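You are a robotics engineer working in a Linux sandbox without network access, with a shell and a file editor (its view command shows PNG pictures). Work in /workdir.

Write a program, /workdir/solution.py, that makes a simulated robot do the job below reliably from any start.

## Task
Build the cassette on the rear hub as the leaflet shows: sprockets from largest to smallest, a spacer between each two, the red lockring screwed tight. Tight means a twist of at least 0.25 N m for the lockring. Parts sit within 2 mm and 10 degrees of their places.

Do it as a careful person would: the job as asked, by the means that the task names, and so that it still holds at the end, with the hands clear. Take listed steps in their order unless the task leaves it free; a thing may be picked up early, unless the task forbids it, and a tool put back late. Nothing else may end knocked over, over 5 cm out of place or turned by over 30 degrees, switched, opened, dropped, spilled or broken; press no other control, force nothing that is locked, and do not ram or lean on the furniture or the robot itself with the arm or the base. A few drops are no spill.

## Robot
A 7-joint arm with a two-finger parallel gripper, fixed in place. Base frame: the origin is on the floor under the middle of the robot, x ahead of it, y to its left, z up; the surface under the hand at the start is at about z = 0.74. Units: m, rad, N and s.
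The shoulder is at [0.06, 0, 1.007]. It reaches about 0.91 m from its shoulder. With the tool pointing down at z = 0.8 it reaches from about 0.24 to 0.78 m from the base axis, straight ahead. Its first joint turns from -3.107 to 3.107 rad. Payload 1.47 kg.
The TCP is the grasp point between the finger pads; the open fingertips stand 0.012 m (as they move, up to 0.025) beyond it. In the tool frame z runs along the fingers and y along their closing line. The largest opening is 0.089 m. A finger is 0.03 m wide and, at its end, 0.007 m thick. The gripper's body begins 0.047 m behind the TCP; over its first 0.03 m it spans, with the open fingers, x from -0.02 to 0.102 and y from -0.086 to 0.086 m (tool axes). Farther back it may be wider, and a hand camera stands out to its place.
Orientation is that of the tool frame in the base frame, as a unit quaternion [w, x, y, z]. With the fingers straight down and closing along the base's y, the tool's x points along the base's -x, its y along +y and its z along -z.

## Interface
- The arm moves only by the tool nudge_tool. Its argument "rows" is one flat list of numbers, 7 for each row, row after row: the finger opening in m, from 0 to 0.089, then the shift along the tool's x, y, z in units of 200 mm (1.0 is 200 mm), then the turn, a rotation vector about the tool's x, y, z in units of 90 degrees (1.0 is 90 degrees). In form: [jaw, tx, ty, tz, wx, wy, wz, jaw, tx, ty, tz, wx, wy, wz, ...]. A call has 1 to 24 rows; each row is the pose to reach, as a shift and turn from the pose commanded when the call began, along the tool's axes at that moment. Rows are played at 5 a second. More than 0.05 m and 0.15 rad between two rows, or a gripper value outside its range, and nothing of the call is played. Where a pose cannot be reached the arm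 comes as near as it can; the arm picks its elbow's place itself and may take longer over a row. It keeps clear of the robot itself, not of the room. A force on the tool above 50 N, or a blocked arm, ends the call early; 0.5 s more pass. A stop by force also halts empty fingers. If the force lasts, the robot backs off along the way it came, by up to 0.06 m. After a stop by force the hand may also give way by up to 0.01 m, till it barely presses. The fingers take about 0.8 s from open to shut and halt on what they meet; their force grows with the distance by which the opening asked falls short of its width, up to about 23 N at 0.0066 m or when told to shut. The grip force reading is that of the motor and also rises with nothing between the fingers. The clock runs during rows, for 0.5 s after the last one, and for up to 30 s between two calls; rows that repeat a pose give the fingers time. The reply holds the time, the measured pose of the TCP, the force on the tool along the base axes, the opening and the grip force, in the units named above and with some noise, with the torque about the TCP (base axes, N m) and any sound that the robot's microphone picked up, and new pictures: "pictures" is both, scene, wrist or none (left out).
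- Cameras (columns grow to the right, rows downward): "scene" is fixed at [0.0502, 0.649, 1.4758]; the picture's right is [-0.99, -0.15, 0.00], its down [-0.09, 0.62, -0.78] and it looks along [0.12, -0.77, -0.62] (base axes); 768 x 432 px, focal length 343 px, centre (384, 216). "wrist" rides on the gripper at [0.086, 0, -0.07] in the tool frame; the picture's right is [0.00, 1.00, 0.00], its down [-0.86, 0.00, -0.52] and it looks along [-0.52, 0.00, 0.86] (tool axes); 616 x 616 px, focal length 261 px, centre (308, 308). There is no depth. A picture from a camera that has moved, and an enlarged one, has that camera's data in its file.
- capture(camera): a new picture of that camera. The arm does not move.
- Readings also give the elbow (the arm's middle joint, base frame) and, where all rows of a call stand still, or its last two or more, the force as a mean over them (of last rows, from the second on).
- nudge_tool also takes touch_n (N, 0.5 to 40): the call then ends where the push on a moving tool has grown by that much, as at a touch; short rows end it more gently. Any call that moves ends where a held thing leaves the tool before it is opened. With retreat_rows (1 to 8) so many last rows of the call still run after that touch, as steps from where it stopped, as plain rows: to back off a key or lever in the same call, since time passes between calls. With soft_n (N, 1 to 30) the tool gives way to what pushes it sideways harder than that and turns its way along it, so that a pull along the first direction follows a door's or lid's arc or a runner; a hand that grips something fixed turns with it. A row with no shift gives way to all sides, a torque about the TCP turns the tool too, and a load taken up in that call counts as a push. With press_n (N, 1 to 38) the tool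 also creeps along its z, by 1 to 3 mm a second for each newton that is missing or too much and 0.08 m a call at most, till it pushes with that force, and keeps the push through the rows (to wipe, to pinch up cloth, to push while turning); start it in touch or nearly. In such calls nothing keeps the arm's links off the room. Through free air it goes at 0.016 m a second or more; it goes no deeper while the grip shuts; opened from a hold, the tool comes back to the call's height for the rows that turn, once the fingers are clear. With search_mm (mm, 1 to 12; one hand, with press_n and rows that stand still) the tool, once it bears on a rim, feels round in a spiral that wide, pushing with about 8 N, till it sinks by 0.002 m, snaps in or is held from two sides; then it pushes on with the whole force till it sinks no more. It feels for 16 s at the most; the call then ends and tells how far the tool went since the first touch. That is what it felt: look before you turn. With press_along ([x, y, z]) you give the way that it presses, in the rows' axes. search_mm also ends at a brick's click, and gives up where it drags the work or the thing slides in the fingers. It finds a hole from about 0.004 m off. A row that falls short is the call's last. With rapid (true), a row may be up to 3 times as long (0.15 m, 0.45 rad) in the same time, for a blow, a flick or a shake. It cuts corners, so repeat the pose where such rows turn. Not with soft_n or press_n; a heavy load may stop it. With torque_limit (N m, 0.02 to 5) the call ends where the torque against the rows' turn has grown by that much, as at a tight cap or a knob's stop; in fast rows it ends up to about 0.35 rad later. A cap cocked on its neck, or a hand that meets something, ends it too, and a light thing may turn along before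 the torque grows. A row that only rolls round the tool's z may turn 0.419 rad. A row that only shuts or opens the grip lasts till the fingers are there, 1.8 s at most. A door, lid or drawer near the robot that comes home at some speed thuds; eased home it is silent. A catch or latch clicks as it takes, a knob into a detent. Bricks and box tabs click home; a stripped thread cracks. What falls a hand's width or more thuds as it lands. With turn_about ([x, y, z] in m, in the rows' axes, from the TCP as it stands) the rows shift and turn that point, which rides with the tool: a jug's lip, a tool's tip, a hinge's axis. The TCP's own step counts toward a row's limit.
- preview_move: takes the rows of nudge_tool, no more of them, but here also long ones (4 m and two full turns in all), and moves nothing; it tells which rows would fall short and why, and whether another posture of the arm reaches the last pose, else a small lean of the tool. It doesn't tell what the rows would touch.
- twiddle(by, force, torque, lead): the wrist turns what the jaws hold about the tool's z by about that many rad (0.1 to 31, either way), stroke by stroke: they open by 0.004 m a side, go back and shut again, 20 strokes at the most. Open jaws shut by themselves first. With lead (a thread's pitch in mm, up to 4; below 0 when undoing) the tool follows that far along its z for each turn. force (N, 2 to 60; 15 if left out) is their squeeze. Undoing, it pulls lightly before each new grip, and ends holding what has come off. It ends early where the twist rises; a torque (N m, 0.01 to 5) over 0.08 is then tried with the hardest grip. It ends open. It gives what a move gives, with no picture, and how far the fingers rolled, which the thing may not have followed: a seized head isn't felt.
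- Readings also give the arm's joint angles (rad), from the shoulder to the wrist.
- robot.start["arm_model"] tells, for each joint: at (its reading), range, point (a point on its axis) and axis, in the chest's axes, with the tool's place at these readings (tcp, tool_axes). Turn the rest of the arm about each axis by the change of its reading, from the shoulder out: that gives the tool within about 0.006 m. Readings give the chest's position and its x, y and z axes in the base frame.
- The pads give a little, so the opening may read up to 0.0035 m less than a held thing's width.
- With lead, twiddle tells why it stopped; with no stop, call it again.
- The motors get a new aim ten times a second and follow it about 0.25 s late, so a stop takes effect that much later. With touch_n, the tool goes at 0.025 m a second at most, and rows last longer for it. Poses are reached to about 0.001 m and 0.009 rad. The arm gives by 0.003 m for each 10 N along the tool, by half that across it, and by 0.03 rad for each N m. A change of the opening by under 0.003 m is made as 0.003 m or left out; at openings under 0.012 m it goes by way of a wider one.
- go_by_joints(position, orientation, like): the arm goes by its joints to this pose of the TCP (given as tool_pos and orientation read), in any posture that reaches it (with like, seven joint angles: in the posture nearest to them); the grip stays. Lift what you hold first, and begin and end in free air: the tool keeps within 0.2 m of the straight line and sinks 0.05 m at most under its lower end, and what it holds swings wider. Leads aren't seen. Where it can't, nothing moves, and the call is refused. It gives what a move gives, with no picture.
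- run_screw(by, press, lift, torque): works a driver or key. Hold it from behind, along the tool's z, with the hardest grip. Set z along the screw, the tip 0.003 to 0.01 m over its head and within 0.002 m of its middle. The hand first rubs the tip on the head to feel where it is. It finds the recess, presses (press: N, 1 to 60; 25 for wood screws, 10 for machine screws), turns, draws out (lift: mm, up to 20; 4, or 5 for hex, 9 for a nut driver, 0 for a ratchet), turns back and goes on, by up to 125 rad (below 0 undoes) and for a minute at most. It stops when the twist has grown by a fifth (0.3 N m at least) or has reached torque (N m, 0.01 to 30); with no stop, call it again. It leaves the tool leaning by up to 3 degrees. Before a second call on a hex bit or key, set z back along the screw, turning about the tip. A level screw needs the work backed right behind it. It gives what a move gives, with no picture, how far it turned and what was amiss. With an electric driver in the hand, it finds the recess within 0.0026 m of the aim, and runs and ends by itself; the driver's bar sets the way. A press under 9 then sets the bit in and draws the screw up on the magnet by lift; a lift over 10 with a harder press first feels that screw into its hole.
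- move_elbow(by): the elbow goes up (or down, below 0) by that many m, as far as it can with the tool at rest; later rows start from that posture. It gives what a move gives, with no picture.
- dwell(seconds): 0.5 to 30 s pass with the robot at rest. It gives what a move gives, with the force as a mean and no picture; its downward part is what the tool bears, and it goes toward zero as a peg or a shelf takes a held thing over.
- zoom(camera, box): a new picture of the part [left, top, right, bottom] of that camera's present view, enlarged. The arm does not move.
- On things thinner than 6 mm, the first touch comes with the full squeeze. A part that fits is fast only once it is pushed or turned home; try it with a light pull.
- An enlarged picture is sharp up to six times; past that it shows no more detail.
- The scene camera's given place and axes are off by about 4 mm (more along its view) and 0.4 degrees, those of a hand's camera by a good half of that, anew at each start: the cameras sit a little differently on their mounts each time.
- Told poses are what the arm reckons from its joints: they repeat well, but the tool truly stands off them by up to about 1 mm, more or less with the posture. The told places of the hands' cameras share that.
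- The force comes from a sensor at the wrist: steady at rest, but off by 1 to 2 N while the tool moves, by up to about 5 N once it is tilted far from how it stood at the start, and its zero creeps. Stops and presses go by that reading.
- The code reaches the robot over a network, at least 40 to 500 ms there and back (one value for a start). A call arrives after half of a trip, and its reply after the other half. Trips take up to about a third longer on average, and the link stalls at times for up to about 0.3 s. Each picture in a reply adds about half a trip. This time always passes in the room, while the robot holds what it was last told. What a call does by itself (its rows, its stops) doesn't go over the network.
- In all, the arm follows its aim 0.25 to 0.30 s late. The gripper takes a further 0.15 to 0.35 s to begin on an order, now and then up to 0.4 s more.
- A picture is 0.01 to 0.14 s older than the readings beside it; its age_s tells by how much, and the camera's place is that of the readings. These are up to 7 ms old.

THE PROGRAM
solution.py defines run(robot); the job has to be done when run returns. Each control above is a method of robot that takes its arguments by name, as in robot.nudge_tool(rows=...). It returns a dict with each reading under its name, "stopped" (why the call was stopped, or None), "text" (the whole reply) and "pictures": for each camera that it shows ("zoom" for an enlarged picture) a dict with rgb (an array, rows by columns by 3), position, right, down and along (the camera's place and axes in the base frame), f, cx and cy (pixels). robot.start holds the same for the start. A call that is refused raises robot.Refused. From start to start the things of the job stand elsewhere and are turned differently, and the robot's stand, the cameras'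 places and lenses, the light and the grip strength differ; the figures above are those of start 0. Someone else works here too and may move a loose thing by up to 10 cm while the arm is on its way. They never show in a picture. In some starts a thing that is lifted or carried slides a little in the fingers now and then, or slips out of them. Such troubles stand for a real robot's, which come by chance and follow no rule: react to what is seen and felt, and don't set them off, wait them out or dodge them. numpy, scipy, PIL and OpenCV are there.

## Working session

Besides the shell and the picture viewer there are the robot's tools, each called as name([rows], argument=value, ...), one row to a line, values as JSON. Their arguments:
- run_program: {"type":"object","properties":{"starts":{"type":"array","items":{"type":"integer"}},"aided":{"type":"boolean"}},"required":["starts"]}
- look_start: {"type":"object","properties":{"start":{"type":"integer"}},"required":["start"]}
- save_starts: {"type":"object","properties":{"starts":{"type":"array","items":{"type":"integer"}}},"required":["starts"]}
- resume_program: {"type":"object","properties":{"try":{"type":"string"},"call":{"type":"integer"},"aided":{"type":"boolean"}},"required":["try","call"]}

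Start 0 reads:
t: 0.0
tool_pos: [0.4055, 0.0169, 1.185]
orientation: [0.0, 0.0, 1.0, 0.0]
wrist_force: [0.0, 0.0, 0.0]
wrist_torque: [0.0, 0.0, 0.0]
gripper_width: 0.0889
grip_force: 0.0
joint angles: [1.513, -0.761, -0.791, 1.724, -0.555, 1.948, -2.484]
elbow: [0.087, -0.1771, 1.245]
chest position: [0.0002, 0.0002, 1.007]
chest axes: [[1.0, 0.0004, 0.0], [-0.0004, 1.0, 0.0], [0.0, 0.0, 1.0]]
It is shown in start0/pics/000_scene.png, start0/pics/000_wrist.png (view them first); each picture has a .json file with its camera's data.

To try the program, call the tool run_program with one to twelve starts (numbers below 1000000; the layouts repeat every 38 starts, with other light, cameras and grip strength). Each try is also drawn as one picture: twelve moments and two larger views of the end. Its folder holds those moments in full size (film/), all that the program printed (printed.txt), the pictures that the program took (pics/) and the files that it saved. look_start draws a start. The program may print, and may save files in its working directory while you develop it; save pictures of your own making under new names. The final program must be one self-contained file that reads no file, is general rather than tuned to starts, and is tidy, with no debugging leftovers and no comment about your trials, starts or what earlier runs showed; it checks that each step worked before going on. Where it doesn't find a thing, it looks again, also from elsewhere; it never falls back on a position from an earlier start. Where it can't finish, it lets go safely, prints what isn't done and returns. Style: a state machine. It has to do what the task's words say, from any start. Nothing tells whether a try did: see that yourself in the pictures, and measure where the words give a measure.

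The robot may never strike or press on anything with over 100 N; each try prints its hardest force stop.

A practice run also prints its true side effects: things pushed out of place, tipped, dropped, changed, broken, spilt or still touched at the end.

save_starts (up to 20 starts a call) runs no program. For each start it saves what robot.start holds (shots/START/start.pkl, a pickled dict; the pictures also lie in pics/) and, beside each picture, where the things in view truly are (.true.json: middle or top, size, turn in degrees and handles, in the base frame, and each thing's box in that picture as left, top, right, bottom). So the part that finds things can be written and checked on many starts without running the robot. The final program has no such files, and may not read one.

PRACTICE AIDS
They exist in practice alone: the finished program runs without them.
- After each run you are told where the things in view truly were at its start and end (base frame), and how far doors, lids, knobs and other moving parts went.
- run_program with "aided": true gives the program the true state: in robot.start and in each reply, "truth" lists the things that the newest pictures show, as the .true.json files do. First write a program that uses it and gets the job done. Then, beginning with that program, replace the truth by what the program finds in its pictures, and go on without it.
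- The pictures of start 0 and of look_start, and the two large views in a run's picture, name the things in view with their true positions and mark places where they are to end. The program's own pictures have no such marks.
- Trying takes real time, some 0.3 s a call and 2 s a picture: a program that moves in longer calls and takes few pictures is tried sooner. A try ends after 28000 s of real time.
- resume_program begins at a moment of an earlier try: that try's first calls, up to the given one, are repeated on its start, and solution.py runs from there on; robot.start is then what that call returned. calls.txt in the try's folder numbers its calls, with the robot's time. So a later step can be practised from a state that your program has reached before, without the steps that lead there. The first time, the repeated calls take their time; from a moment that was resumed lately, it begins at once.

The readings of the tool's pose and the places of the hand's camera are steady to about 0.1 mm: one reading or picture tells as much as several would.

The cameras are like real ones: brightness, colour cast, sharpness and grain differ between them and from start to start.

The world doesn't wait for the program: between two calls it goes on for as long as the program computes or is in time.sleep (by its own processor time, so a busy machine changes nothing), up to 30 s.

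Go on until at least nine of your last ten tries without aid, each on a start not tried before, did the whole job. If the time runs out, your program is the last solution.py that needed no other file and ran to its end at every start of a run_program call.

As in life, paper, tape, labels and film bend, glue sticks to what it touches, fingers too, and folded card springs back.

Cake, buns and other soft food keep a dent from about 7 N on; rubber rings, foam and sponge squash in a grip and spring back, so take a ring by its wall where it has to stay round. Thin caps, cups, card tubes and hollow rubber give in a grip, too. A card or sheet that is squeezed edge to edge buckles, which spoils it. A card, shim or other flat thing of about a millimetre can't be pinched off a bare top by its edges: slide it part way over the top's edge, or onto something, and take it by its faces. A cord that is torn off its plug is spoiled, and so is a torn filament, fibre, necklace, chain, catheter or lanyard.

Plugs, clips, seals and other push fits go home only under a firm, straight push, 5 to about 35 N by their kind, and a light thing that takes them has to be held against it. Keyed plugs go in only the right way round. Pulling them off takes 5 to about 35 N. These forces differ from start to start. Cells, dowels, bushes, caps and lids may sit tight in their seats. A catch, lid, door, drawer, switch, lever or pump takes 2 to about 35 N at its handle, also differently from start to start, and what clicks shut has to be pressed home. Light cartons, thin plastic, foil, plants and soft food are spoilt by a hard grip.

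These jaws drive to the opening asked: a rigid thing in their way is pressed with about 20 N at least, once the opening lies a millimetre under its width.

```bash
cd /workdir; ls -laR . | head -50; cat start0/pics/*.json; nproc; free -g; python3 -V; pip list 2>/dev/null | head -60
```

```text
.:
total 16
drwxr-xr-x  4 agent agent 4096 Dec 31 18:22 .
drwxr-xr-x 22 root  root  4096 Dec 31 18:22 ..
drwxr-xr-x  2 agent agent 4096 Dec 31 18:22 pics
drwxr-xr-x  3 agent agent 4096 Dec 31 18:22 start0

./pics:
total 8
drwxr-xr-x 2 agent agent 4096 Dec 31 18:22 .
drwxr-xr-x 4 agent agent 4096 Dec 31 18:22 ..

./start0:
total 12
drwxr-xr-x 3 agent agent 4096 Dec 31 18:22 .
drwxr-xr-x 4 agent agent 4096 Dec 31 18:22 ..
drwxr-xr-x 2 agent agent 4096 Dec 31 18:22 pics

./start0/pics:
total 1068
drwxr-xr-x 2 agent agent   4096 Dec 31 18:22 .
drwxr-xr-x 3 agent agent   4096 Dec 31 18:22 ..
-rw-r--r-- 1 agent agent    197 Jan  1  1970 000_scene.json
-rw-r--r-- 1 agent agent 533149 Jan  1  1970 000_scene.png
-rw-r--r-- 1 agent agent    196 Jan  1  1970 000_wrist.json
-rw-r--r-- 1 agent agent 536667 Jan  1  1970 000_wrist.png
{"position": [0.0502, 0.649, 1.4758], "right": [-0.989, -0.1481, 0.0], "down": [-0.0925, 0.6176, -0.7811], "along": [0.1157, -0.7724, -0.6245], "f": 342.7, "cx": 384.0, "cy": 216.0, "age_s": 0.073}{"position": [0.3202, 0.0172, 1.2556], "right": [0.0015, 1.0, 0.0004], "down": [0.8549, -0.0015, 0.5189], "along": [0.5189, -0.0004, -0.8549], "f": 260.8, "cx": 308.0, "cy": 308.0, "age_s": 0.024}2
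               total        used        free      shared  buff/cache   available
Mem:               3           0           3           0           0           3
Swap:              0           0           0
Python 3.13.15
```

View /workdir/start0/pics/000_scene.png

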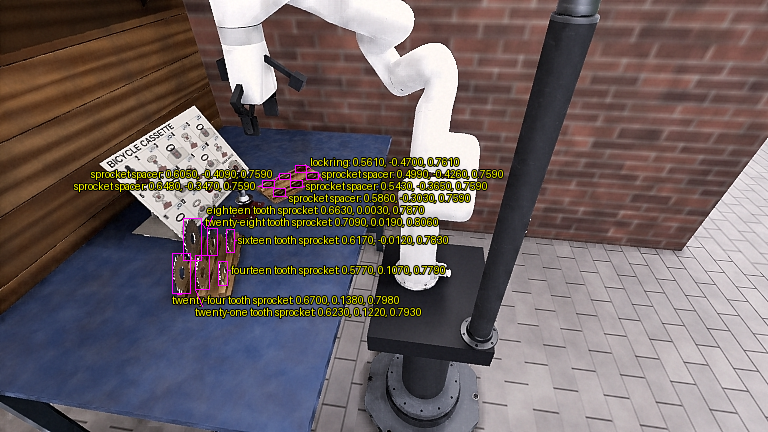

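View /workdir/start0/pics/000_wrist.png

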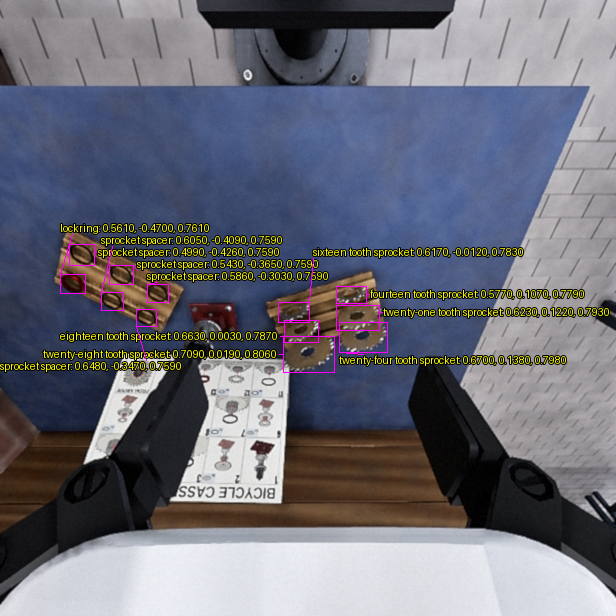

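save_starts(starts=[0,1,2,3,4,5,6,7,8,9,10,11,12,13,14,15,16,17,18,19])

```text
shots/0: start.pkl, pics/000_scene.true.json, pics/000_wrist.true.json
shots/1: start.pkl, pics/000_scene.true.json, pics/000_wrist.true.json
shots/2: start.pkl, pics/000_scene.true.json, pics/000_wrist.true.json
shots/3: start.pkl, pics/000_scene.true.json, pics/000_wrist.true.json
shots/4: start.pkl, pics/000_scene.true.json, pics/000_wrist.true.json
shots/5: start.pkl, pics/000_scene.true.json, pics/000_wrist.true.json
shots/6: start.pkl, pics/000_scene.true.json, pics/000_wrist.true.json
shots/7: start.pkl, pics/000_scene.true.json, pics/000_wrist.true.json
shots/8: start.pkl, pics/000_scene.true.json, pics/000_wrist.true.json
shots/9: start.pkl, pics/000_scene.true.json, pics/000_wrist.true.json
shots/10: start.pkl, pics/000_scene.true.json, pics/000_wrist.true.json
shots/11: start.pkl, pics/000_scene.true.json, pics/000_wrist.true.json
shots/12: start.pkl, pics/000_scene.true.json, pics/000_wrist.true.json
shots/13: start.pkl, pics/000_scene.true.json, pics/000_wrist.true.json
shots/14: start.pkl, pics/000_scene.true.json, pics/000_wrist.true.json
shots/15: start.pkl, pics/000_scene.true.json, pics/000_wrist.true.json
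shots/16: start.pkl, pics/000_scene.true.json, pics/000_wrist.true.json
shots/17: start.pkl, pics/000_scene.true.json, pics/000_wrist.true.json
shots/18: start.pkl, pics/000_scene.true.json, pics/000_wrist.true.json
shots/19: start.pkl, pics/000_scene.true.json, pics/000_wrist.true.json
```

```bash
cd /workdir; ls -R | head -60; python3 -c "
import numpy, scipy, PIL, cv2
print(numpy.__version__, scipy.__version__, PIL.__version__, cv2.__version__)
try:
    import matplotlib; print(matplotlib.__version__)
except Exception as e: print(e)
"
```

```text
.:
pics
shots
start0

./pics:

./shots:
0
1
10
11
12
13
14
15
16
17
18
19
2
3
4
5
6
7
8
9

./shots/0:
pics
start.pkl

./shots/0/pics:
000_scene.json
000_scene.png
000_scene.true.json
000_wrist.json
000_wrist.png
000_wrist.true.json

./shots/1:
pics
start.pkl

./shots/1/pics:
000_scene.json
000_scene.png
000_scene.true.json
000_wrist.json
000_wrist.png
000_wrist.true.json

./shots/10:
pics
start.pkl

./shots/10/pics:
000_scene.json
000_scene.png
2.3.5 1.16.1 12.3.0 4.12.0
No module named 'matplotlib'
```

```bash
cd /workdir; cat shots/0/pics/000_wrist.true.json; echo; cat shots/0/pics/000_scene.true.json; python3 -c "
import pickle
d=pickle.load(open('shots/0/start.pkl','rb'))
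for k,v in d.items():
    if k=='pictures':
        for c,p in v.items(): print(c,{a:(b.shape if a=='rgb' else b) for a,b in p.items()})
    else: print(k,repr(v))
"
```

```text
{"time_s": 0.0, "things": [{"name": "twenty-eight tooth sprocket", "centre": [0.709, 0.019, 0.806], "size": [0.117, 0.119, 0.002], "yaw": -72.0, "tilt": 93, "foot_top_z": [0.738, 0.875], "box": [283, 336, 334, 372]}, {"name": "sprocket spacer", "centre": [0.586, -0.303, 0.759], "size": [0.042, 0.041, 0.004], "yaw": -125.0, "tilt": 0, "foot_top_z": [0.757, 0.761], "box": [147, 284, 168, 302]}, {"name": "twenty-four tooth sprocket", "centre": [0.67, 0.138, 0.798], "size": [0.101, 0.102, 0.002], "yaw": -72.0, "tilt": 93, "foot_top_z": [0.739, 0.858], "box": [339, 322, 387, 352]}, {"name": "sprocket spacer", "centre": [0.543, -0.365, 0.759], "size": [0.042, 0.041, 0.004], "yaw": -125.0, "tilt": 0, "foot_top_z": [0.757, 0.761], "box": [109, 265, 133, 284]}, {"name": "twenty-one tooth sprocket", "centre": [0.623, 0.122, 0.793], "size": [0.089, 0.09, 0.002], "yaw": -72.0, "tilt": 92, "foot_top_z": [0.74, 0.845], "box": [336, 305, 379, 330]}, {"name": "sprocket spacer", "centre": [0.499, -0.426, 0.759], "size": [0.042, 0.041, 0.004], "yaw": -125.0, "tilt": 0, "foot_top_z": [0.757, 0.761], "box": [69, 244, 94, 265]}, {"name": "eighteen tooth sprocket", "centre": [0.663, 0.003, 0.787], "size": [0.077, 0.078, 0.002], "yaw": -72.0, "tilt": 92, "foot_top_z": [0.741, 0.832], "box": [284, 320, 318, 342]}, {"name": "sprocket spacer", "centre": [0.648, -0.347, 0.759], "size": [0.042, 0.041, 0.004], "yaw": -125.0, "tilt": 0, "foot_top_z": [0.757, 0.761], "box": [136, 309, 156, 326]}, {"name": "sixteen tooth sprocket", "centre": [0.617, -0.012, 0.783], "size": [0.069, 0.07, 0.002], "yaw": -71.0, "tilt": 90, "foot_top_z":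 [0.742, 0.823], "box": [278, 302, 309, 322]}, {"name": "sprocket spacer", "centre": [0.605, -0.409, 0.759], "size": [0.042, 0.041, 0.004], "yaw": -125.0, "tilt": 0, "foot_top_z": [0.757, 0.761], "box": [101, 292, 123, 310]}, {"name": "fourteen tooth sprocket", "centre": [0.577, 0.107, 0.779], "size": [0.061, 0.062, 0.002], "yaw": -71.0, "tilt": 90, "foot_top_z": [0.743, 0.815], "box": [336, 286, 366, 303]}, {"name": "lockring", "centre": [0.561, -0.47, 0.761], "size": [0.042, 0.041, 0.009], "yaw": -125.0, "tilt": 0, "foot_top_z": [0.757, 0.766], "box": [60, 274, 85, 293]}]}
{"time_s": 0.0, "things": [{"name": "twenty-eight tooth sprocket", "centre": [0.709, 0.019, 0.806], "size": [0.117, 0.119, 0.002], "yaw": -72.0, "tilt": 93, "foot_top_z": [0.738, 0.875], "box": [183, 218, 201, 260]}, {"name": "sprocket spacer", "centre": [0.586, -0.303, 0.759], "size": [0.042, 0.041, 0.004], "yaw": -125.0, "tilt": 0, "foot_top_z": [0.757, 0.761], "box": [273, 188, 285, 196]}, {"name": "twenty-four tooth sprocket", "centre": [0.67, 0.138, 0.798], "size": [0.101, 0.102, 0.002], "yaw": -72.0, "tilt": 93, "foot_top_z": [0.739, 0.858], "box": [172, 253, 190, 293]}, {"name": "sprocket spacer", "centre": [0.543, -0.365, 0.759], "size": [0.042, 0.041, 0.004], "yaw": -125.0, "tilt": 0, "foot_top_z": [0.757, 0.761], "box": [290, 180, 302, 187]}, {"name": "twenty-one tooth sprocket", "centre": [0.623, 0.122, 0.793], "size": [0.089, 0.09, 0.002], "yaw": -72.0, "tilt": 92, "foot_top_z": [0.74, 0.845], "box": [195, 255, 209, 289]}, {"name": "sprocket spacer", "centre": [0.499, -0.426, 0.759], "size": [0.042, 0.041, 0.004], "yaw": -125.0, "tilt": 0, "foot_top_z": [0.757, 0.761], "box": [306, 172, 318, 179]}, {"name": "eighteen tooth sprocket", "centre": [0.663, 0.003, 0.787], "size": [0.077, 0.078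, 0.002], "yaw": -72.0, "tilt": 92, "foot_top_z": [0.741, 0.832], "box": [207, 228, 217, 255]}, {"name": "sprocket spacer", "centre": [0.648, -0.347, 0.759], "size": [0.042, 0.041, 0.004], "yaw": -125.0, "tilt": 0, "foot_top_z": [0.757, 0.761], "box": [262, 180, 274, 187]}, {"name": "sixteen tooth sprocket", "centre": [0.617, -0.012, 0.783], "size": [0.069, 0.07, 0.002], "yaw": -71.0, "tilt": 90, "foot_top_z": [0.742, 0.823], "box": [226, 229, 234, 252]}, {"name": "sprocket spacer", "centre": [0.605, -0.409, 0.759], "size": [0.042, 0.041, 0.004], "yaw": -125.0, "tilt": 0, "foot_top_z": [0.757, 0.761], "box": [279, 173, 290, 179]}, {"name": "fourteen tooth sprocket", "centre": [0.577, 0.107, 0.779], "size": [0.061, 0.062, 0.002], "yaw": -71.0, "tilt": 90, "foot_top_z": [0.743, 0.815], "box": [218, 261, 227, 285]}, {"name": "lockring", "centre": [0.561, -0.47, 0.761], "size": [0.042, 0.041, 0.009], "yaw": -125.0, "tilt": 0, "foot_top_z": [0.757, 0.766], "box": [295, 165, 306, 172]}]}stopped None
text 't: 0.0\ntool_pos: [0.4055, 0.0169, 1.185]\norientation: [0.0, 0.0, 1.0, 0.0]\nwrist_force: [0.0, 0.0, 0.0]\nwrist_torque: [0.0, 0.0, 0.0]\ngripper_width: 0.0889\ngrip_force: 0.0\njoint angles: [1.513, -0.761, -0.791, 1.724, -0.555, 1.948, -2.484]\nelbow: [0.087, -0.1771, 1.245]\nchest position: [0.0002, 0.0002, 1.007]\nchest axes: [[1.0, 0.0004, 0.0], [-0.0004, 1.0, 0.0], [0.0, 0.0, 1.0]]'
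t 0.0
tool_pos [0.4055, 0.0169, 1.185]
orientation [0.0, 0.0, 1.0, 0.0]
wrist_force [0.0, 0.0, 0.0]
wrist_torque [0.0, 0.0, 0.0]
gripper_width 0.0889
grip_force 0.0
joint angles [1.513, -0.761, -0.791, 1.724, -0.555, 1.948, -2.484]
elbow [0.087, -0.1771, 1.245]
chest position [0.0002, 0.0002, 1.007]
chest axes [[1.0, 0.0004, 0.0], [-0.0004, 1.0, 0.0], [0.0, 0.0, 1.0]]
scene {'position': array([0.0502, 0.649 , 1.4758]), 'right': array([-0.989 , -0.1481,  0.    ]), 'down': array([-0.0925,  0.6176, -0.7811]), 'along': array([ 0.1157, -0.7724, -0.6245]), 'f': 342.7, 'cx': 384.0, 'cy': 216.0, 'age_s': 0.073, 'rgb': (432, 768, 3)}
wrist {'position': array([0.3202, 0.0172, 1.2556]), 'right': array([1.5e-03, 1.0e+00, 4.0e-04]), 'down': array([ 0.8549, -0.0015,  0.5189]), 'along': array([ 5.189e-01, -4.000e-04, -8.549e-01]), 'f': 260.8, 'cx': 308.0, 'cy': 308.0, 'age_s': 0.024, 'rgb': (616, 616, 3)}
arm_model {'at': [1.51268, -0.76061, -0.79081, 1.72508, -0.55501, 1.94691, -2.48413], 'range': [[-3.05433, 3.05433], [-2.02458, 2.05949], [-3.05433, 3.05433], [-0.05236, 3.15905], [-3.05433, 3.05433], [-1.65806, 3.10669], [-3.05433, 3.05433]], 'point': [[0.06, 0.0, 0.0], [0.06, 0.0, 0.0], [0.0483, -0.2017, 0.2122], [0.0871, -0.1771, 0.2377], [0.3451, -0.0299, 0.4249], [0.3451, -0.0299, 0.4249], [0.4054, 0.0165, 0.3279]], 'axis': [[0.0, 0.0, 1.0], [-0.9983, 0.0581, 0.0], [-0.04, -0.6882, 0.7244], [-0.6722, 0.5549, 0.4901], [0.7366, 0.5675, 0.3678], [-0.6103, 0.7921, 0.0001], [0.0003, 0.0003, -1.0]], 'slides': [False, False, False, False, False, False, False], 'tcp': [0.4054, 0.0166, 0.1781], 'tool_axes': [[-1.0, 0.0009, -0.0003], [0.0009, 1.0, 0.0003], [0.0003, 0.0003, -1.0]]}
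```

View /workdir/shots/0/pics/000_wrist.png

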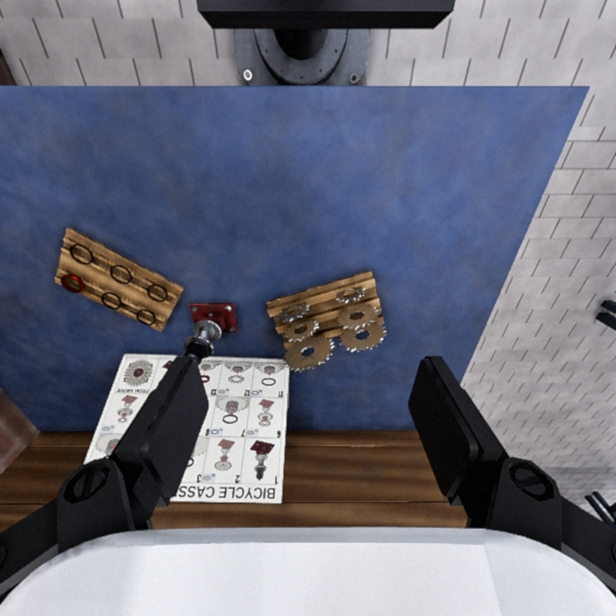

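```bash
cd /workdir; mkdir -p v; cat > mont.py <<'E'
import sys, cv2, numpy as np
def mont(files, cols, out, scale=1.0, crop=None):
    ims=[]
    for f in files:
        im=cv2.imread(f) if isinstance(f,str) else f
        if crop: im=im[crop[1]:crop[3],crop[0]:crop[2]]
        if scale!=1: im=cv2.resize(im,None,fx=scale,fy=scale,interpolation=cv2.INTER_AREA if scale<1 else cv2.INTER_CUBIC)
        ims.append(im)
    h=max(i.shape[0] for i in ims); w=max(i.shape[1] for i in ims)
    rows=(len(ims)+cols-1)//cols
    M=np.zeros((rows*h,cols*w,3),np.uint8)
    for k,i in enumerate(ims):
        M[k//cols*h:k//cols*h+i.shape[0],k%cols*w:k%cols*w+i.shape[1]]=i
    cv2.imwrite(out,M)
E
python3 -c "
from mont import *
mont([f'shots/{i}/pics/000_wrist.png' for i in range(1,10)],3,'v/m1.png',1.0,(0,60,616,520))
mont([f'shots/{i}/pics/000_scene.png' for i in range(1,10)],3,'v/m2.png',0.8)
"
python3 -c "
import json,pickle
for i in range(20):
    d=pickle.load(open(f'shots/{i}/start.pkl','rb'))
    print(i,d['tool_pos'],d['orientation'],d['chest position'],d['scene']['position'],d['scene']['f'],d['wrist']['f'], d['joint angles'])
    t={}
    for c in ('wrist','scene'):
        for x in json.load(open(f'shots/{i}/pics/000_{c}.true.json'))['things']: t[(x['name'],tuple(x['centre']))]=x
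    print('   ',[(k[0].split()[0],k[1],v['yaw'],v['tilt']) for k,v in t.items() if 'spacer' not in k[0]], len(t))
"
```

```text
Traceback (most recent call last):
  File "<string>", line 5, in <module>
    print(i,d['tool_pos'],d['orientation'],d['chest position'],d['scene']['position'],d['scene']['f'],d['wrist']['f'], d['joint angles'])
                                                               ~^^^^^^^^^
KeyError: 'scene'
```

View /workdir/v/m1.png

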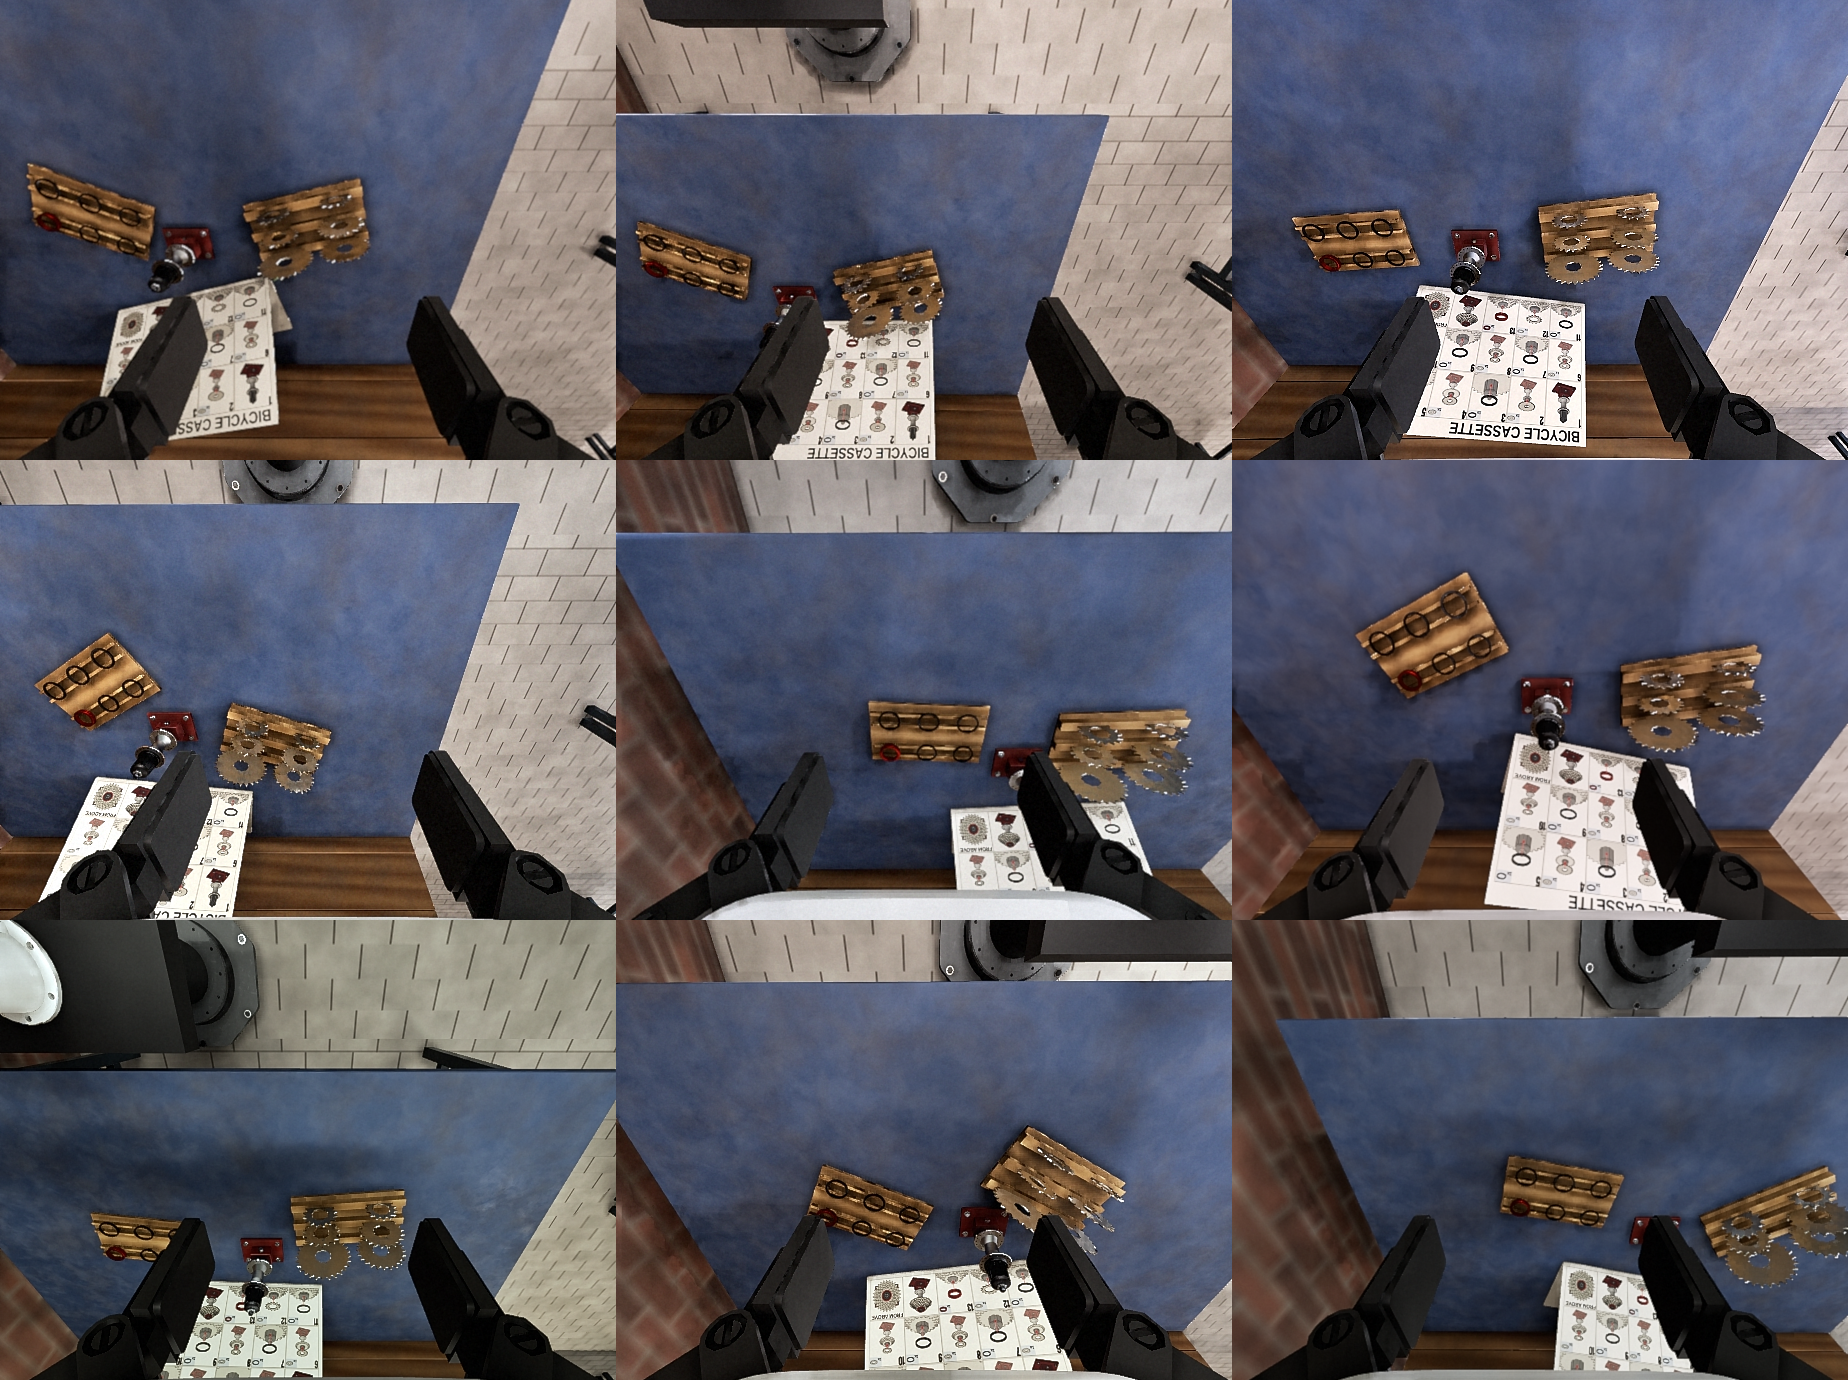

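View /workdir/v/m2.png

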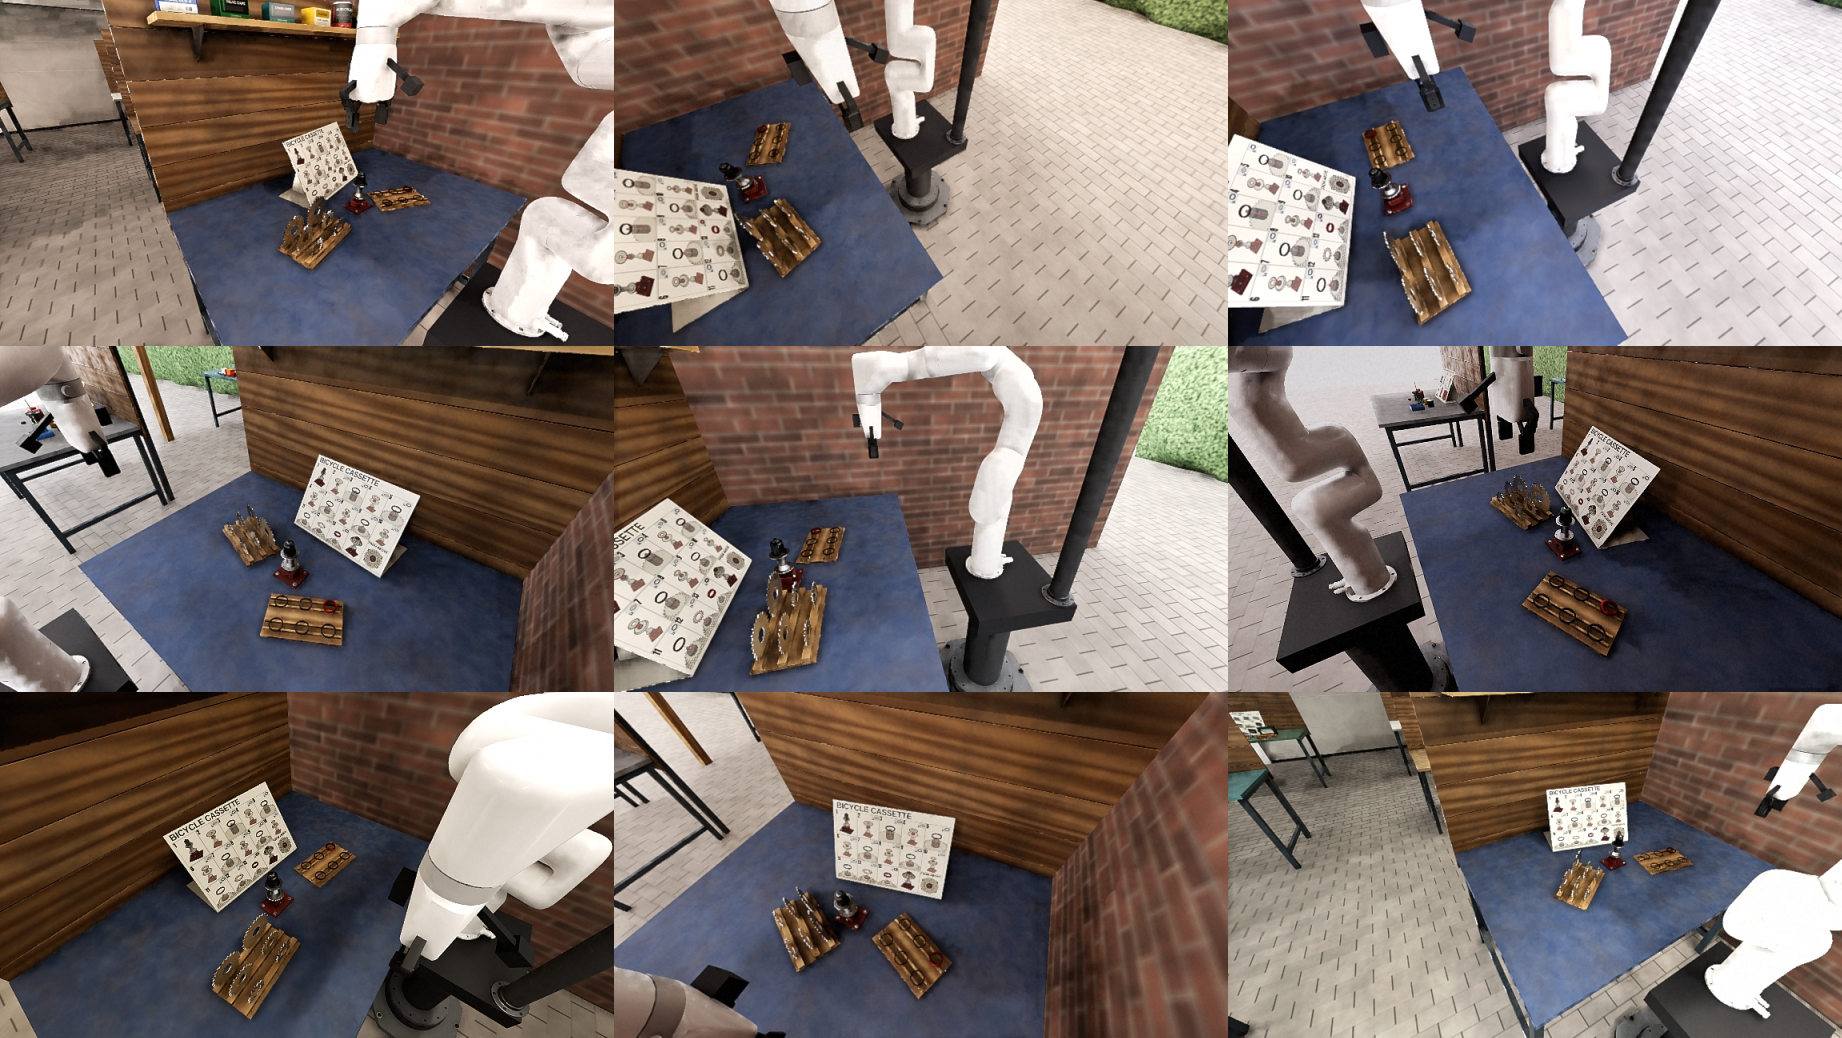

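save_starts(starts=[20,21,22,23,24,25,26,27,28,29,30,31,32,33,34,35,36,37])

```text
shots/20: start.pkl, pics/000_scene.true.json, pics/000_wrist.true.json
shots/21: start.pkl, pics/000_scene.true.json, pics/000_wrist.true.json
shots/22: start.pkl, pics/000_scene.true.json, pics/000_wrist.true.json
shots/23: start.pkl, pics/000_scene.true.json, pics/000_wrist.true.json
shots/24: start.pkl, pics/000_scene.true.json, pics/000_wrist.true.json
shots/25: start.pkl, pics/000_scene.true.json, pics/000_wrist.true.json
shots/26: start.pkl, pics/000_scene.true.json, pics/000_wrist.true.json
shots/27: start.pkl, pics/000_scene.true.json, pics/000_wrist.true.json
shots/28: start.pkl, pics/000_scene.true.json, pics/000_wrist.true.json
shots/29: start.pkl, pics/000_scene.true.json, pics/000_wrist.true.json
shots/30: start.pkl, pics/000_scene.true.json, pics/000_wrist.true.json
shots/31: start.pkl, pics/000_scene.true.json, pics/000_wrist.true.json
shots/32: start.pkl, pics/000_scene.true.json, pics/000_wrist.true.json
shots/33: start.pkl, pics/000_scene.true.json, pics/000_wrist.true.json
shots/34: start.pkl, pics/000_scene.true.json, pics/000_wrist.true.json
shots/35: start.pkl, pics/000_scene.true.json, pics/000_wrist.true.json
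shots/36: start.pkl, pics/000_scene.true.json, pics/000_wrist.true.json
shots/37: start.pkl, pics/000_scene.true.json, pics/000_wrist.true.json
```

```bash
cd /workdir; python3 -c "
import json,pickle,numpy as np
for i in range(38):
    d=pickle.load(open(f'shots/{i}/start.pkl','rb'))
    P=d['pictures']
    print(i,d['tool_pos'],np.round(d['orientation'],2),'ch',d['chest position'][2],'sc',np.round(P['scene']['position'],2),P['scene']['f'],P['wrist']['f'], np.round(d['joint angles'],1))
    t={}
    for c in ('wrist','scene'):
        for x in json.load(open(f'shots/{i}/pics/000_{c}.true.json'))['things']: t[(x['name'],tuple(x['centre']))]=x
    print('   ',[(k[0].split()[0],k[1],v['yaw']) for k,v in t.items() if 'twenty-eight' in k[0] or 'lock' in k[0] or 'fourt' in k[0]], len(t))
"
```

```text
0 [0.4055, 0.0169, 1.185] [0. 0. 1. 0.] ch 1.007 sc [0.05 0.65 1.48] 342.7 260.8 [ 1.5 -0.8 -0.8  1.7 -0.6  1.9 -2.5]
    [('twenty-eight', (0.709, 0.019, 0.806), -72.0), ('fourteen', (0.577, 0.107, 0.779), -71.0), ('lockring', (0.561, -0.47, 0.761), -125.0)] 12
1 [0.3989, 0.2158, 1.1826] [0. 0. 1. 0.] ch 1.007 sc [0.05 0.65 1.32] 303.9 260.8 [ 0.8 -0.2 -0.2  1.6 -0.   1.7 -2.5]
    [('twenty-eight', (0.618, 0.169, 0.806), -77.0), ('fourteen', (0.494, 0.268, 0.779), -77.0), ('lockring', (0.548, -0.318, 0.761), -113.0)] 12
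2 [0.3384, 0.2784, 1.179] [ 0. -0.  1.  0.] ch 1.007 sc [0.4  0.65 1.48] 271.5 260.8 [ 0.8 -0.2  0.   1.7  0.   1.7 -2.4]
    [('twenty-eight', (0.721, 0.147, 0.806), -76.0), ('fourteen', (0.595, 0.244, 0.779), -76.0), ('lockring', (0.607, -0.341, 0.761), -114.0)] 12
3 [0.3949, 0.0418, 1.1824] [ 0. -0.  1.  0.] ch 1.0071 sc [0.4  0.5  1.48] 326.3 260.8 [ 1.1 -0.6 -0.6  1.8 -0.3  1.8 -2.7]
    [('twenty-eight', (0.625, 0.113, 0.806), -84.0), ('fourteen', (0.514, 0.226, 0.779), -83.0), ('lockring', (0.645, -0.433, 0.761), -86.0)] 12
4 [0.3852, 0.0722, 1.1822] [ 0. -0.  1.  0.] ch 1.0071 sc [ 0.22 -0.65  1.48] 333.7 260.8 [ 1.4 -0.6 -0.7  1.8 -0.4  1.9 -2.5]
    [('twenty-eight', (0.725, -0.084, 0.806), -109.0), ('fourteen', (0.674, 0.066, 0.779), -109.0), ('lockring', (0.624, -0.431, 0.761), -61.0)] 12
5 [0.4019, -0.2499, 1.0969] [0. 0. 1. 0.] ch 1.0069 sc [0.4  0.65 1.32] 321.6 260.8 [-0.7 -0.2  0.   1.9  0.   1.5  2.5]
    [('twenty-eight', (0.698, 0.076, 0.806), -89.0), ('fourteen', (0.597, 0.198, 0.779), -88.0), ('lockring', (0.666, -0.321, 0.761), -93.0)] 13
6 [0.4499, -0.1634, 1.1315] [0. 0. 1. 0.] ch 1.007 sc [ 0.22 -0.65  1.32] 321.3 260.8 [-0.9 -0.2  0.5  1.7  0.1  1.6  2.7]
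    [('twenty-eight', (0.65, 0.065, 0.806), -81.0), ('fourteen', (0.534, 0.174, 0.779), -81.0), ('lockring', (0.567, -0.404, 0.761), -65.0)] 13
7 [0.1933, 0.4124, 1.1211] [ 0. -0.  1.  0.] ch 1.007 sc [0.22 0.65 1.48] 309.8 260.8 [ 1.2 -0.1  0.   1.7  0.   1.5 -1.9]
    [('twenty-eight', (0.559, 0.444, 0.806), -86.0), ('fourteen', (0.451, 0.56, 0.779), -85.0), ('lockring', (0.602, -0.046, 0.761), -98.0)] 12
8 [0.311, -0.2728, 1.0906] [0. 0. 1. 0.] ch 1.0068 sc [ 0.4  -0.5   1.48] 275.5 260.8 [-0.8 -0.4  0.   2.   0.   1.5  2.3]
    [('twenty-eight', (0.522, -0.105, 0.806), -120.0), ('fourteen', (0.499, 0.052, 0.779), -119.0), ('lockring', (0.582, -0.475, 0.761), -116.0)] 12
9 [0.3183, -0.3547, 1.1092] [ 0. -0.  1.  0.] ch 1.007 sc [0.05 0.65 1.48] 299.6 260.8 [-0.9 -0.1 -0.   1.8 -0.   1.5  2.2]
    [('twenty-eight', (0.684, 0.103, 0.806), -58.0), ('fourteen', (0.535, 0.157, 0.779), -58.0), ('lockring', (0.58, -0.4, 0.761), -102.0)] 13
10 [0.372, -0.3156, 1.0871] [-0. -0.  1.  0.] ch 1.0069 sc [ 0.4  -0.5   1.48] 249.5 260.8 [-0.4 -0.1 -0.4  1.8 -0.   1.4  2.4]
    [('twenty-eight', (0.732, 0.069, 0.806), -92.0), ('fourteen', (0.637, 0.196, 0.779), -91.0), ('lockring', (0.619, -0.393, 0.761), -111.0)] 13
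11 [0.2909, 0.3601, 1.1936] [0. 0. 1. 0.] ch 1.0071 sc [0.4  0.5  1.48] 266.3 260.8 [ 1.  -0.1  0.   1.5  0.   1.7 -2.1]
    [('twenty-eight', (0.526, 0.34, 0.806), -124.0), ('fourteen', (0.515, 0.498, 0.779), -124.0), ('lockring', (0.618, -0.085, 0.761), -110.0)] 12
12 [0.285, -0.2938, 1.1795] [-0. -0.  1.  0.] ch 1.007 sc [ 0.05 -0.65  1.32] 353.4 260.8 [-0.9 -0.3  0.   1.7  0.   1.7  2.2]
    [('twenty-eight', (0.516, -0.094, 0.806), -126.0), ('fourteen', (0.51, 0.064, 0.779), -126.0), ('lockring', (0.57, -0.444, 0.761), -98.0)] 12
13 [0.4268, -0.1371, 1.1288] [0. 0. 1. 0.] ch 1.0069 sc [ 0.05 -0.5   1.48] 320.1 260.8 [-0.7 -0.3  0.3  1.9  0.1  1.6  2.7]
    [('twenty-eight', (0.555, 0.014, 0.806), -119.0), ('fourteen', (0.53, 0.171, 0.779), -119.0), ('lockring', (0.686, -0.419, 0.761), -66.0)] 12
14 [0.2619, 0.4248, 1.1745] [0. 0. 1. 0.] ch 1.0072 sc [0.05 0.65 1.32] 266.5 260.8 [ 1.1  0.   0.   1.4 -0.   1.7 -2. ]
    [('twenty-eight', (0.527, 0.427, 0.806), -105.0), ('fourteen', (0.465, 0.573, 0.779), -105.0), ('lockring', (0.608, 0.072, 0.761), -89.0)] 12
15 [0.3768, 0.1064, 1.0896] [ 0. -0.  1.  0.] ch 1.0068 sc [ 0.22 -0.65  1.48] 286.3 260.8 [ 1.3 -0.7 -0.7  2.1 -0.4  1.6 -2.4]
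    [('twenty-eight', (0.723, 0.086, 0.806), -97.0), ('fourteen', (0.642, 0.222, 0.779), -97.0), ('lockring', (0.71, -0.362, 0.761), -61.0)] 12
16 [0.4211, 0.1949, 1.1332] [-0.  0.  1.  0.] ch 1.0071 sc [0.22 0.65 1.32] 331.7 260.8 [ 1.2 -0.3 -0.6  1.8 -0.1  1.6 -2.5]
    [('twenty-eight', (0.8, 0.073, 0.806), -64.0), ('fourteen', (0.658, 0.142, 0.779), -63.0), ('lockring', (0.592, -0.464, 0.761), -122.0)] 12
17 [0.2287, -0.4262, 1.1859] [ 0.  0.  1. -0.] ch 1.0069 sc [ 0.4  -0.5   1.48] 263.9 260.8 [-1.1  0.  -0.1  1.4  0.   1.7  1.9]
    [('twenty-eight', (0.673, -0.025, 0.806), -125.0), ('fourteen', (0.663, 0.133, 0.779), -124.0), ('lockring', (0.517, -0.459, 0.761), -126.0)] 12
18 [0.3611, 0.289, 1.1227] [ 0. -0.  1.  0.] ch 1.0072 sc [ 0.22 -0.65  1.48] 278.0 260.8 [ 0.8 -0.2 -0.   1.8 -0.   1.5 -2.4]
    [('twenty-eight', (0.677, 0.137, 0.806), -92.0), ('fourteen', (0.583, 0.264, 0.779), -91.0), ('lockring', (0.683, -0.378, 0.761), -90.0)] 12
19 [0.3966, 0.1553, 1.1469] [-0.  0.  1.  0.] ch 1.007 sc [ 0.4  -0.65  1.48] 241.4 260.8 [ 1.4 -0.5 -0.7  1.8 -0.3  1.7 -2.4]
    [('twenty-eight', (0.577, 0.078, 0.806), -102.0), ('fourteen', (0.508, 0.221, 0.779), -102.0), ('lockring', (0.597, -0.373, 0.761), -53.0)] 13
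20 [0.4302, 0.2484, 1.1528] [-0.  0.  1.  0.] ch 1.0069 sc [0.4  0.5  1.48] 259.9 260.8 [ 0.6 -0.1  0.   1.6  0.   1.6 -2.6]
    [('twenty-eight', (0.53, 0.304, 0.806), -112.0), ('fourteen', (0.484, 0.456, 0.779), -111.0), ('lockring', (0.652, -0.075, 0.761), -99.0)] 13
21 [0.4074, 0.1953, 1.1184] [0. 0. 1. 0.] ch 1.0069 sc [0.22 0.5  1.48] 270.2 260.8 [ 1.2 -0.3 -0.6  1.9 -0.2  1.5 -2.5]
    [('twenty-eight', (0.315, 0.596, 0.806), -11.0), ('fourteen', (0.175, 0.522, 0.779), -10.0), ('lockring', (0.653, 0.272, 0.761), -41.0)] 13
22 [0.4062, -0.17, 1.0916] [ 0.  0.  1. -0.] ch 1.0068 sc [ 0.22 -0.65  1.48] 232.0 260.8 [-0.5 -0.3  0.1  2.   0.   1.4  2.7]
    [('twenty-eight', (0.487, -0.457, 0.806), -108.0), ('fourteen', (0.431, -0.309, 0.779), -107.0), ('lockring', (0.191, -0.725, 0.761), -103.0)] 13
23 [0.3213, 0.2435, 1.1463] [ 0. -0.  1.  0.] ch 1.0071 sc [0.22 0.5  1.32] 318.1 260.8 [ 0.8 -0.4 -0.   1.9  0.   1.6 -2.4]
    [('twenty-eight', (0.611, 0.376, 0.806), -55.0), ('fourteen', (0.459, 0.421, 0.779), -54.0), ('lockring', (0.614, -0.11, 0.761), -95.0)] 12
24 [0.3839, 0.0111, 1.1571] [ 0. -0.  1.  0.] ch 1.0068 sc [ 0.05 -0.65  1.48] 287.9 260.8 [-1.4 -0.9  0.7  1.9  0.6  1.9  2.5]
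    [('twenty-eight', (0.59, -0.035, 0.806), -114.0), ('fourteen', (0.551, 0.119, 0.779), -114.0), ('lockring', (0.558, -0.379, 0.761), -122.0)] 12
25 [0.4324, 0.2539, 1.1243] [ 0. -0.  1.  0.] ch 1.0069 sc [ 0.22 -0.65  1.32] 239.8 260.8 [ 0.6 -0.1  0.   1.7  0.   1.5 -2.5]
    [('twenty-eight', (0.758, 0.112, 0.806), -110.0), ('fourteen', (0.709, 0.262, 0.779), -110.0), ('lockring', (0.579, -0.329, 0.761), -122.0)] 12
26 [0.3856, -0.0673, 1.1711] [0. 0. 1. 0.] ch 1.007 sc [ 0.22 -0.5   1.32] 253.7 260.8 [-1.4 -0.7  0.7  1.8  0.5  1.9  2.4]
    [('twenty-eight', (0.554, 0.007, 0.806), -108.0), ('fourteen', (0.498, 0.155, 0.779), -107.0), ('lockring', (0.621, -0.479, 0.761), -93.0)] 12
27 [0.3012, 0.1092, 1.1864] [-0.  0.  1. -0.] ch 1.0071 sc [0.4  0.5  1.48] 270.4 260.8 [ 1.1 -0.7 -0.4  1.9 -0.2  1.9 -2.4]
    [('twenty-eight', (0.716, 0.065, 0.806), -99.0), ('fourteen', (0.639, 0.203, 0.779), -99.0), ('lockring', (0.657, -0.354, 0.761), -83.0)] 12
28 [0.4487, -0.2156, 1.1666] [0. 0. 1. 0.] ch 1.007 sc [0.22 0.5  1.48] 286.8 260.8 [-0.6 -0.1  0.   1.5  0.   1.7  2.6]
    [('twenty-eight', (0.646, 0.194, 0.806), -105.0), ('fourteen', (0.583, 0.339, 0.779), -104.0), ('lockring', (0.619, -0.327, 0.761), -104.0)] 13
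29 [0.2206, -0.3719, 1.1142] [0. 0. 1. 0.] ch 1.0071 sc [0.4  0.5  1.48] 339.2 260.8 [-1.1 -0.2 -0.   1.9 -0.   1.5  2. ]
    [('twenty-eight', (0.584, 0.022, 0.806), -80.0), ('fourteen', (0.465, 0.128, 0.779), -80.0), ('lockring', (0.663, -0.451, 0.761), -65.0)] 12
30 [0.3047, 0.2378, 1.1935] [ 0. -0.  1. -0.] ch 1.0069 sc [ 0.4  -0.5   1.32] 285.8 260.8 [ 0.8 -0.4  0.   1.7  0.   1.8 -2.4]
    [('twenty-eight', (0.565, 0.08, 0.806), -118.0), ('fourteen', (0.537, 0.236, 0.779), -118.0), ('lockring', (0.616, -0.184, 0.761), -64.0)] 12
31 [0.4252, -0.0789, 1.1192] [ 0. -0.  1.  0.] ch 1.0069 sc [0.22 0.65 1.32] 298.9 260.8 [-1.6 -0.8  0.9  1.9  0.6  1.7  2.4]
    [('twenty-eight', (0.515, -0.018, 0.806), -104.0), ('fourteen', (0.449, 0.126, 0.779), -103.0), ('lockring', (0.57, -0.42, 0.761), -85.0)] 13
32 [0.4042, 0.0768, 1.1313] [ 0. -0.  1.  0.] ch 1.007 sc [0.4  0.65 1.48] 270.8 260.8 [ 1.2 -0.6 -0.7  1.9 -0.3  1.7 -2.6]
    [('twenty-eight', (0.672, 0.182, 0.806), -78.0), ('fourteen', (0.549, 0.283, 0.779), -77.0), ('lockring', (0.644, -0.293, 0.761), -85.0)] 12
33 [0.4792, -0.1906, 1.1433] [ 0. -0.  1.  0.] ch 1.007 sc [0.05 0.65 1.48] 273.0 260.8 [-0.4 -0.  -0.   1.6 -0.   1.6  2.7]
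    [('twenty-eight', (0.606, 0.037, 0.806), -61.0), ('fourteen', (0.46, 0.098, 0.779), -60.0), ('lockring', (0.59, -0.469, 0.761), -104.0)] 12
34 [0.3201, -0.0088, 1.1833] [0. 0. 1. 0.] ch 1.007 sc [0.4  0.5  1.32] 320.0 260.8 [ 1.2 -0.9 -0.5  1.9 -0.4  2.  -2.5]
    [('twenty-eight', (0.685, 0.009, 0.806), -91.0), ('fourteen', (0.59, 0.135, 0.779), -91.0), ('lockring', (0.531, -0.405, 0.761), -126.0)] 12
35 [0.3956, 0.3017, 1.1429] [0. 0. 1. 0.] ch 1.0071 sc [0.22 0.5  1.32] 334.9 260.8 [ 0.7 -0.1  0.   1.6  0.   1.6 -2.4]
    [('twenty-eight', (0.555, 0.288, 0.806), -103.0), ('fourteen', (0.487, 0.431, 0.779), -102.0), ('lockring', (0.629, -0.014, 0.761), -85.0)] 13
36 [0.3066, 0.0933, 1.173] [ 0. -0.  1.  0.] ch 1.007 sc [0.4  0.5  1.32] 266.0 260.8 [ 1.1 -0.7 -0.4  2.  -0.3  1.8 -2.4]
    [('twenty-eight', (0.618, -0.032, 0.806), -79.0), ('fourteen', (0.498, 0.072, 0.779), -79.0), ('lockring', (0.516, -0.456, 0.761), -113.0)] 12
37 [0.3833, -0.2211, 1.1039] [ 0.  0.  1. -0.] ch 1.0071 sc [0.4  0.65 1.32] 301.5 260.8 [-0.7 -0.3  0.1  1.9  0.   1.5  2.5]
    [('twenty-eight', (0.612, 0.209, 0.806), -83.0), ('fourteen', (0.499, 0.32, 0.779), -83.0), ('lockring', (0.485, -0.248, 0.761), -112.0)] 13
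```

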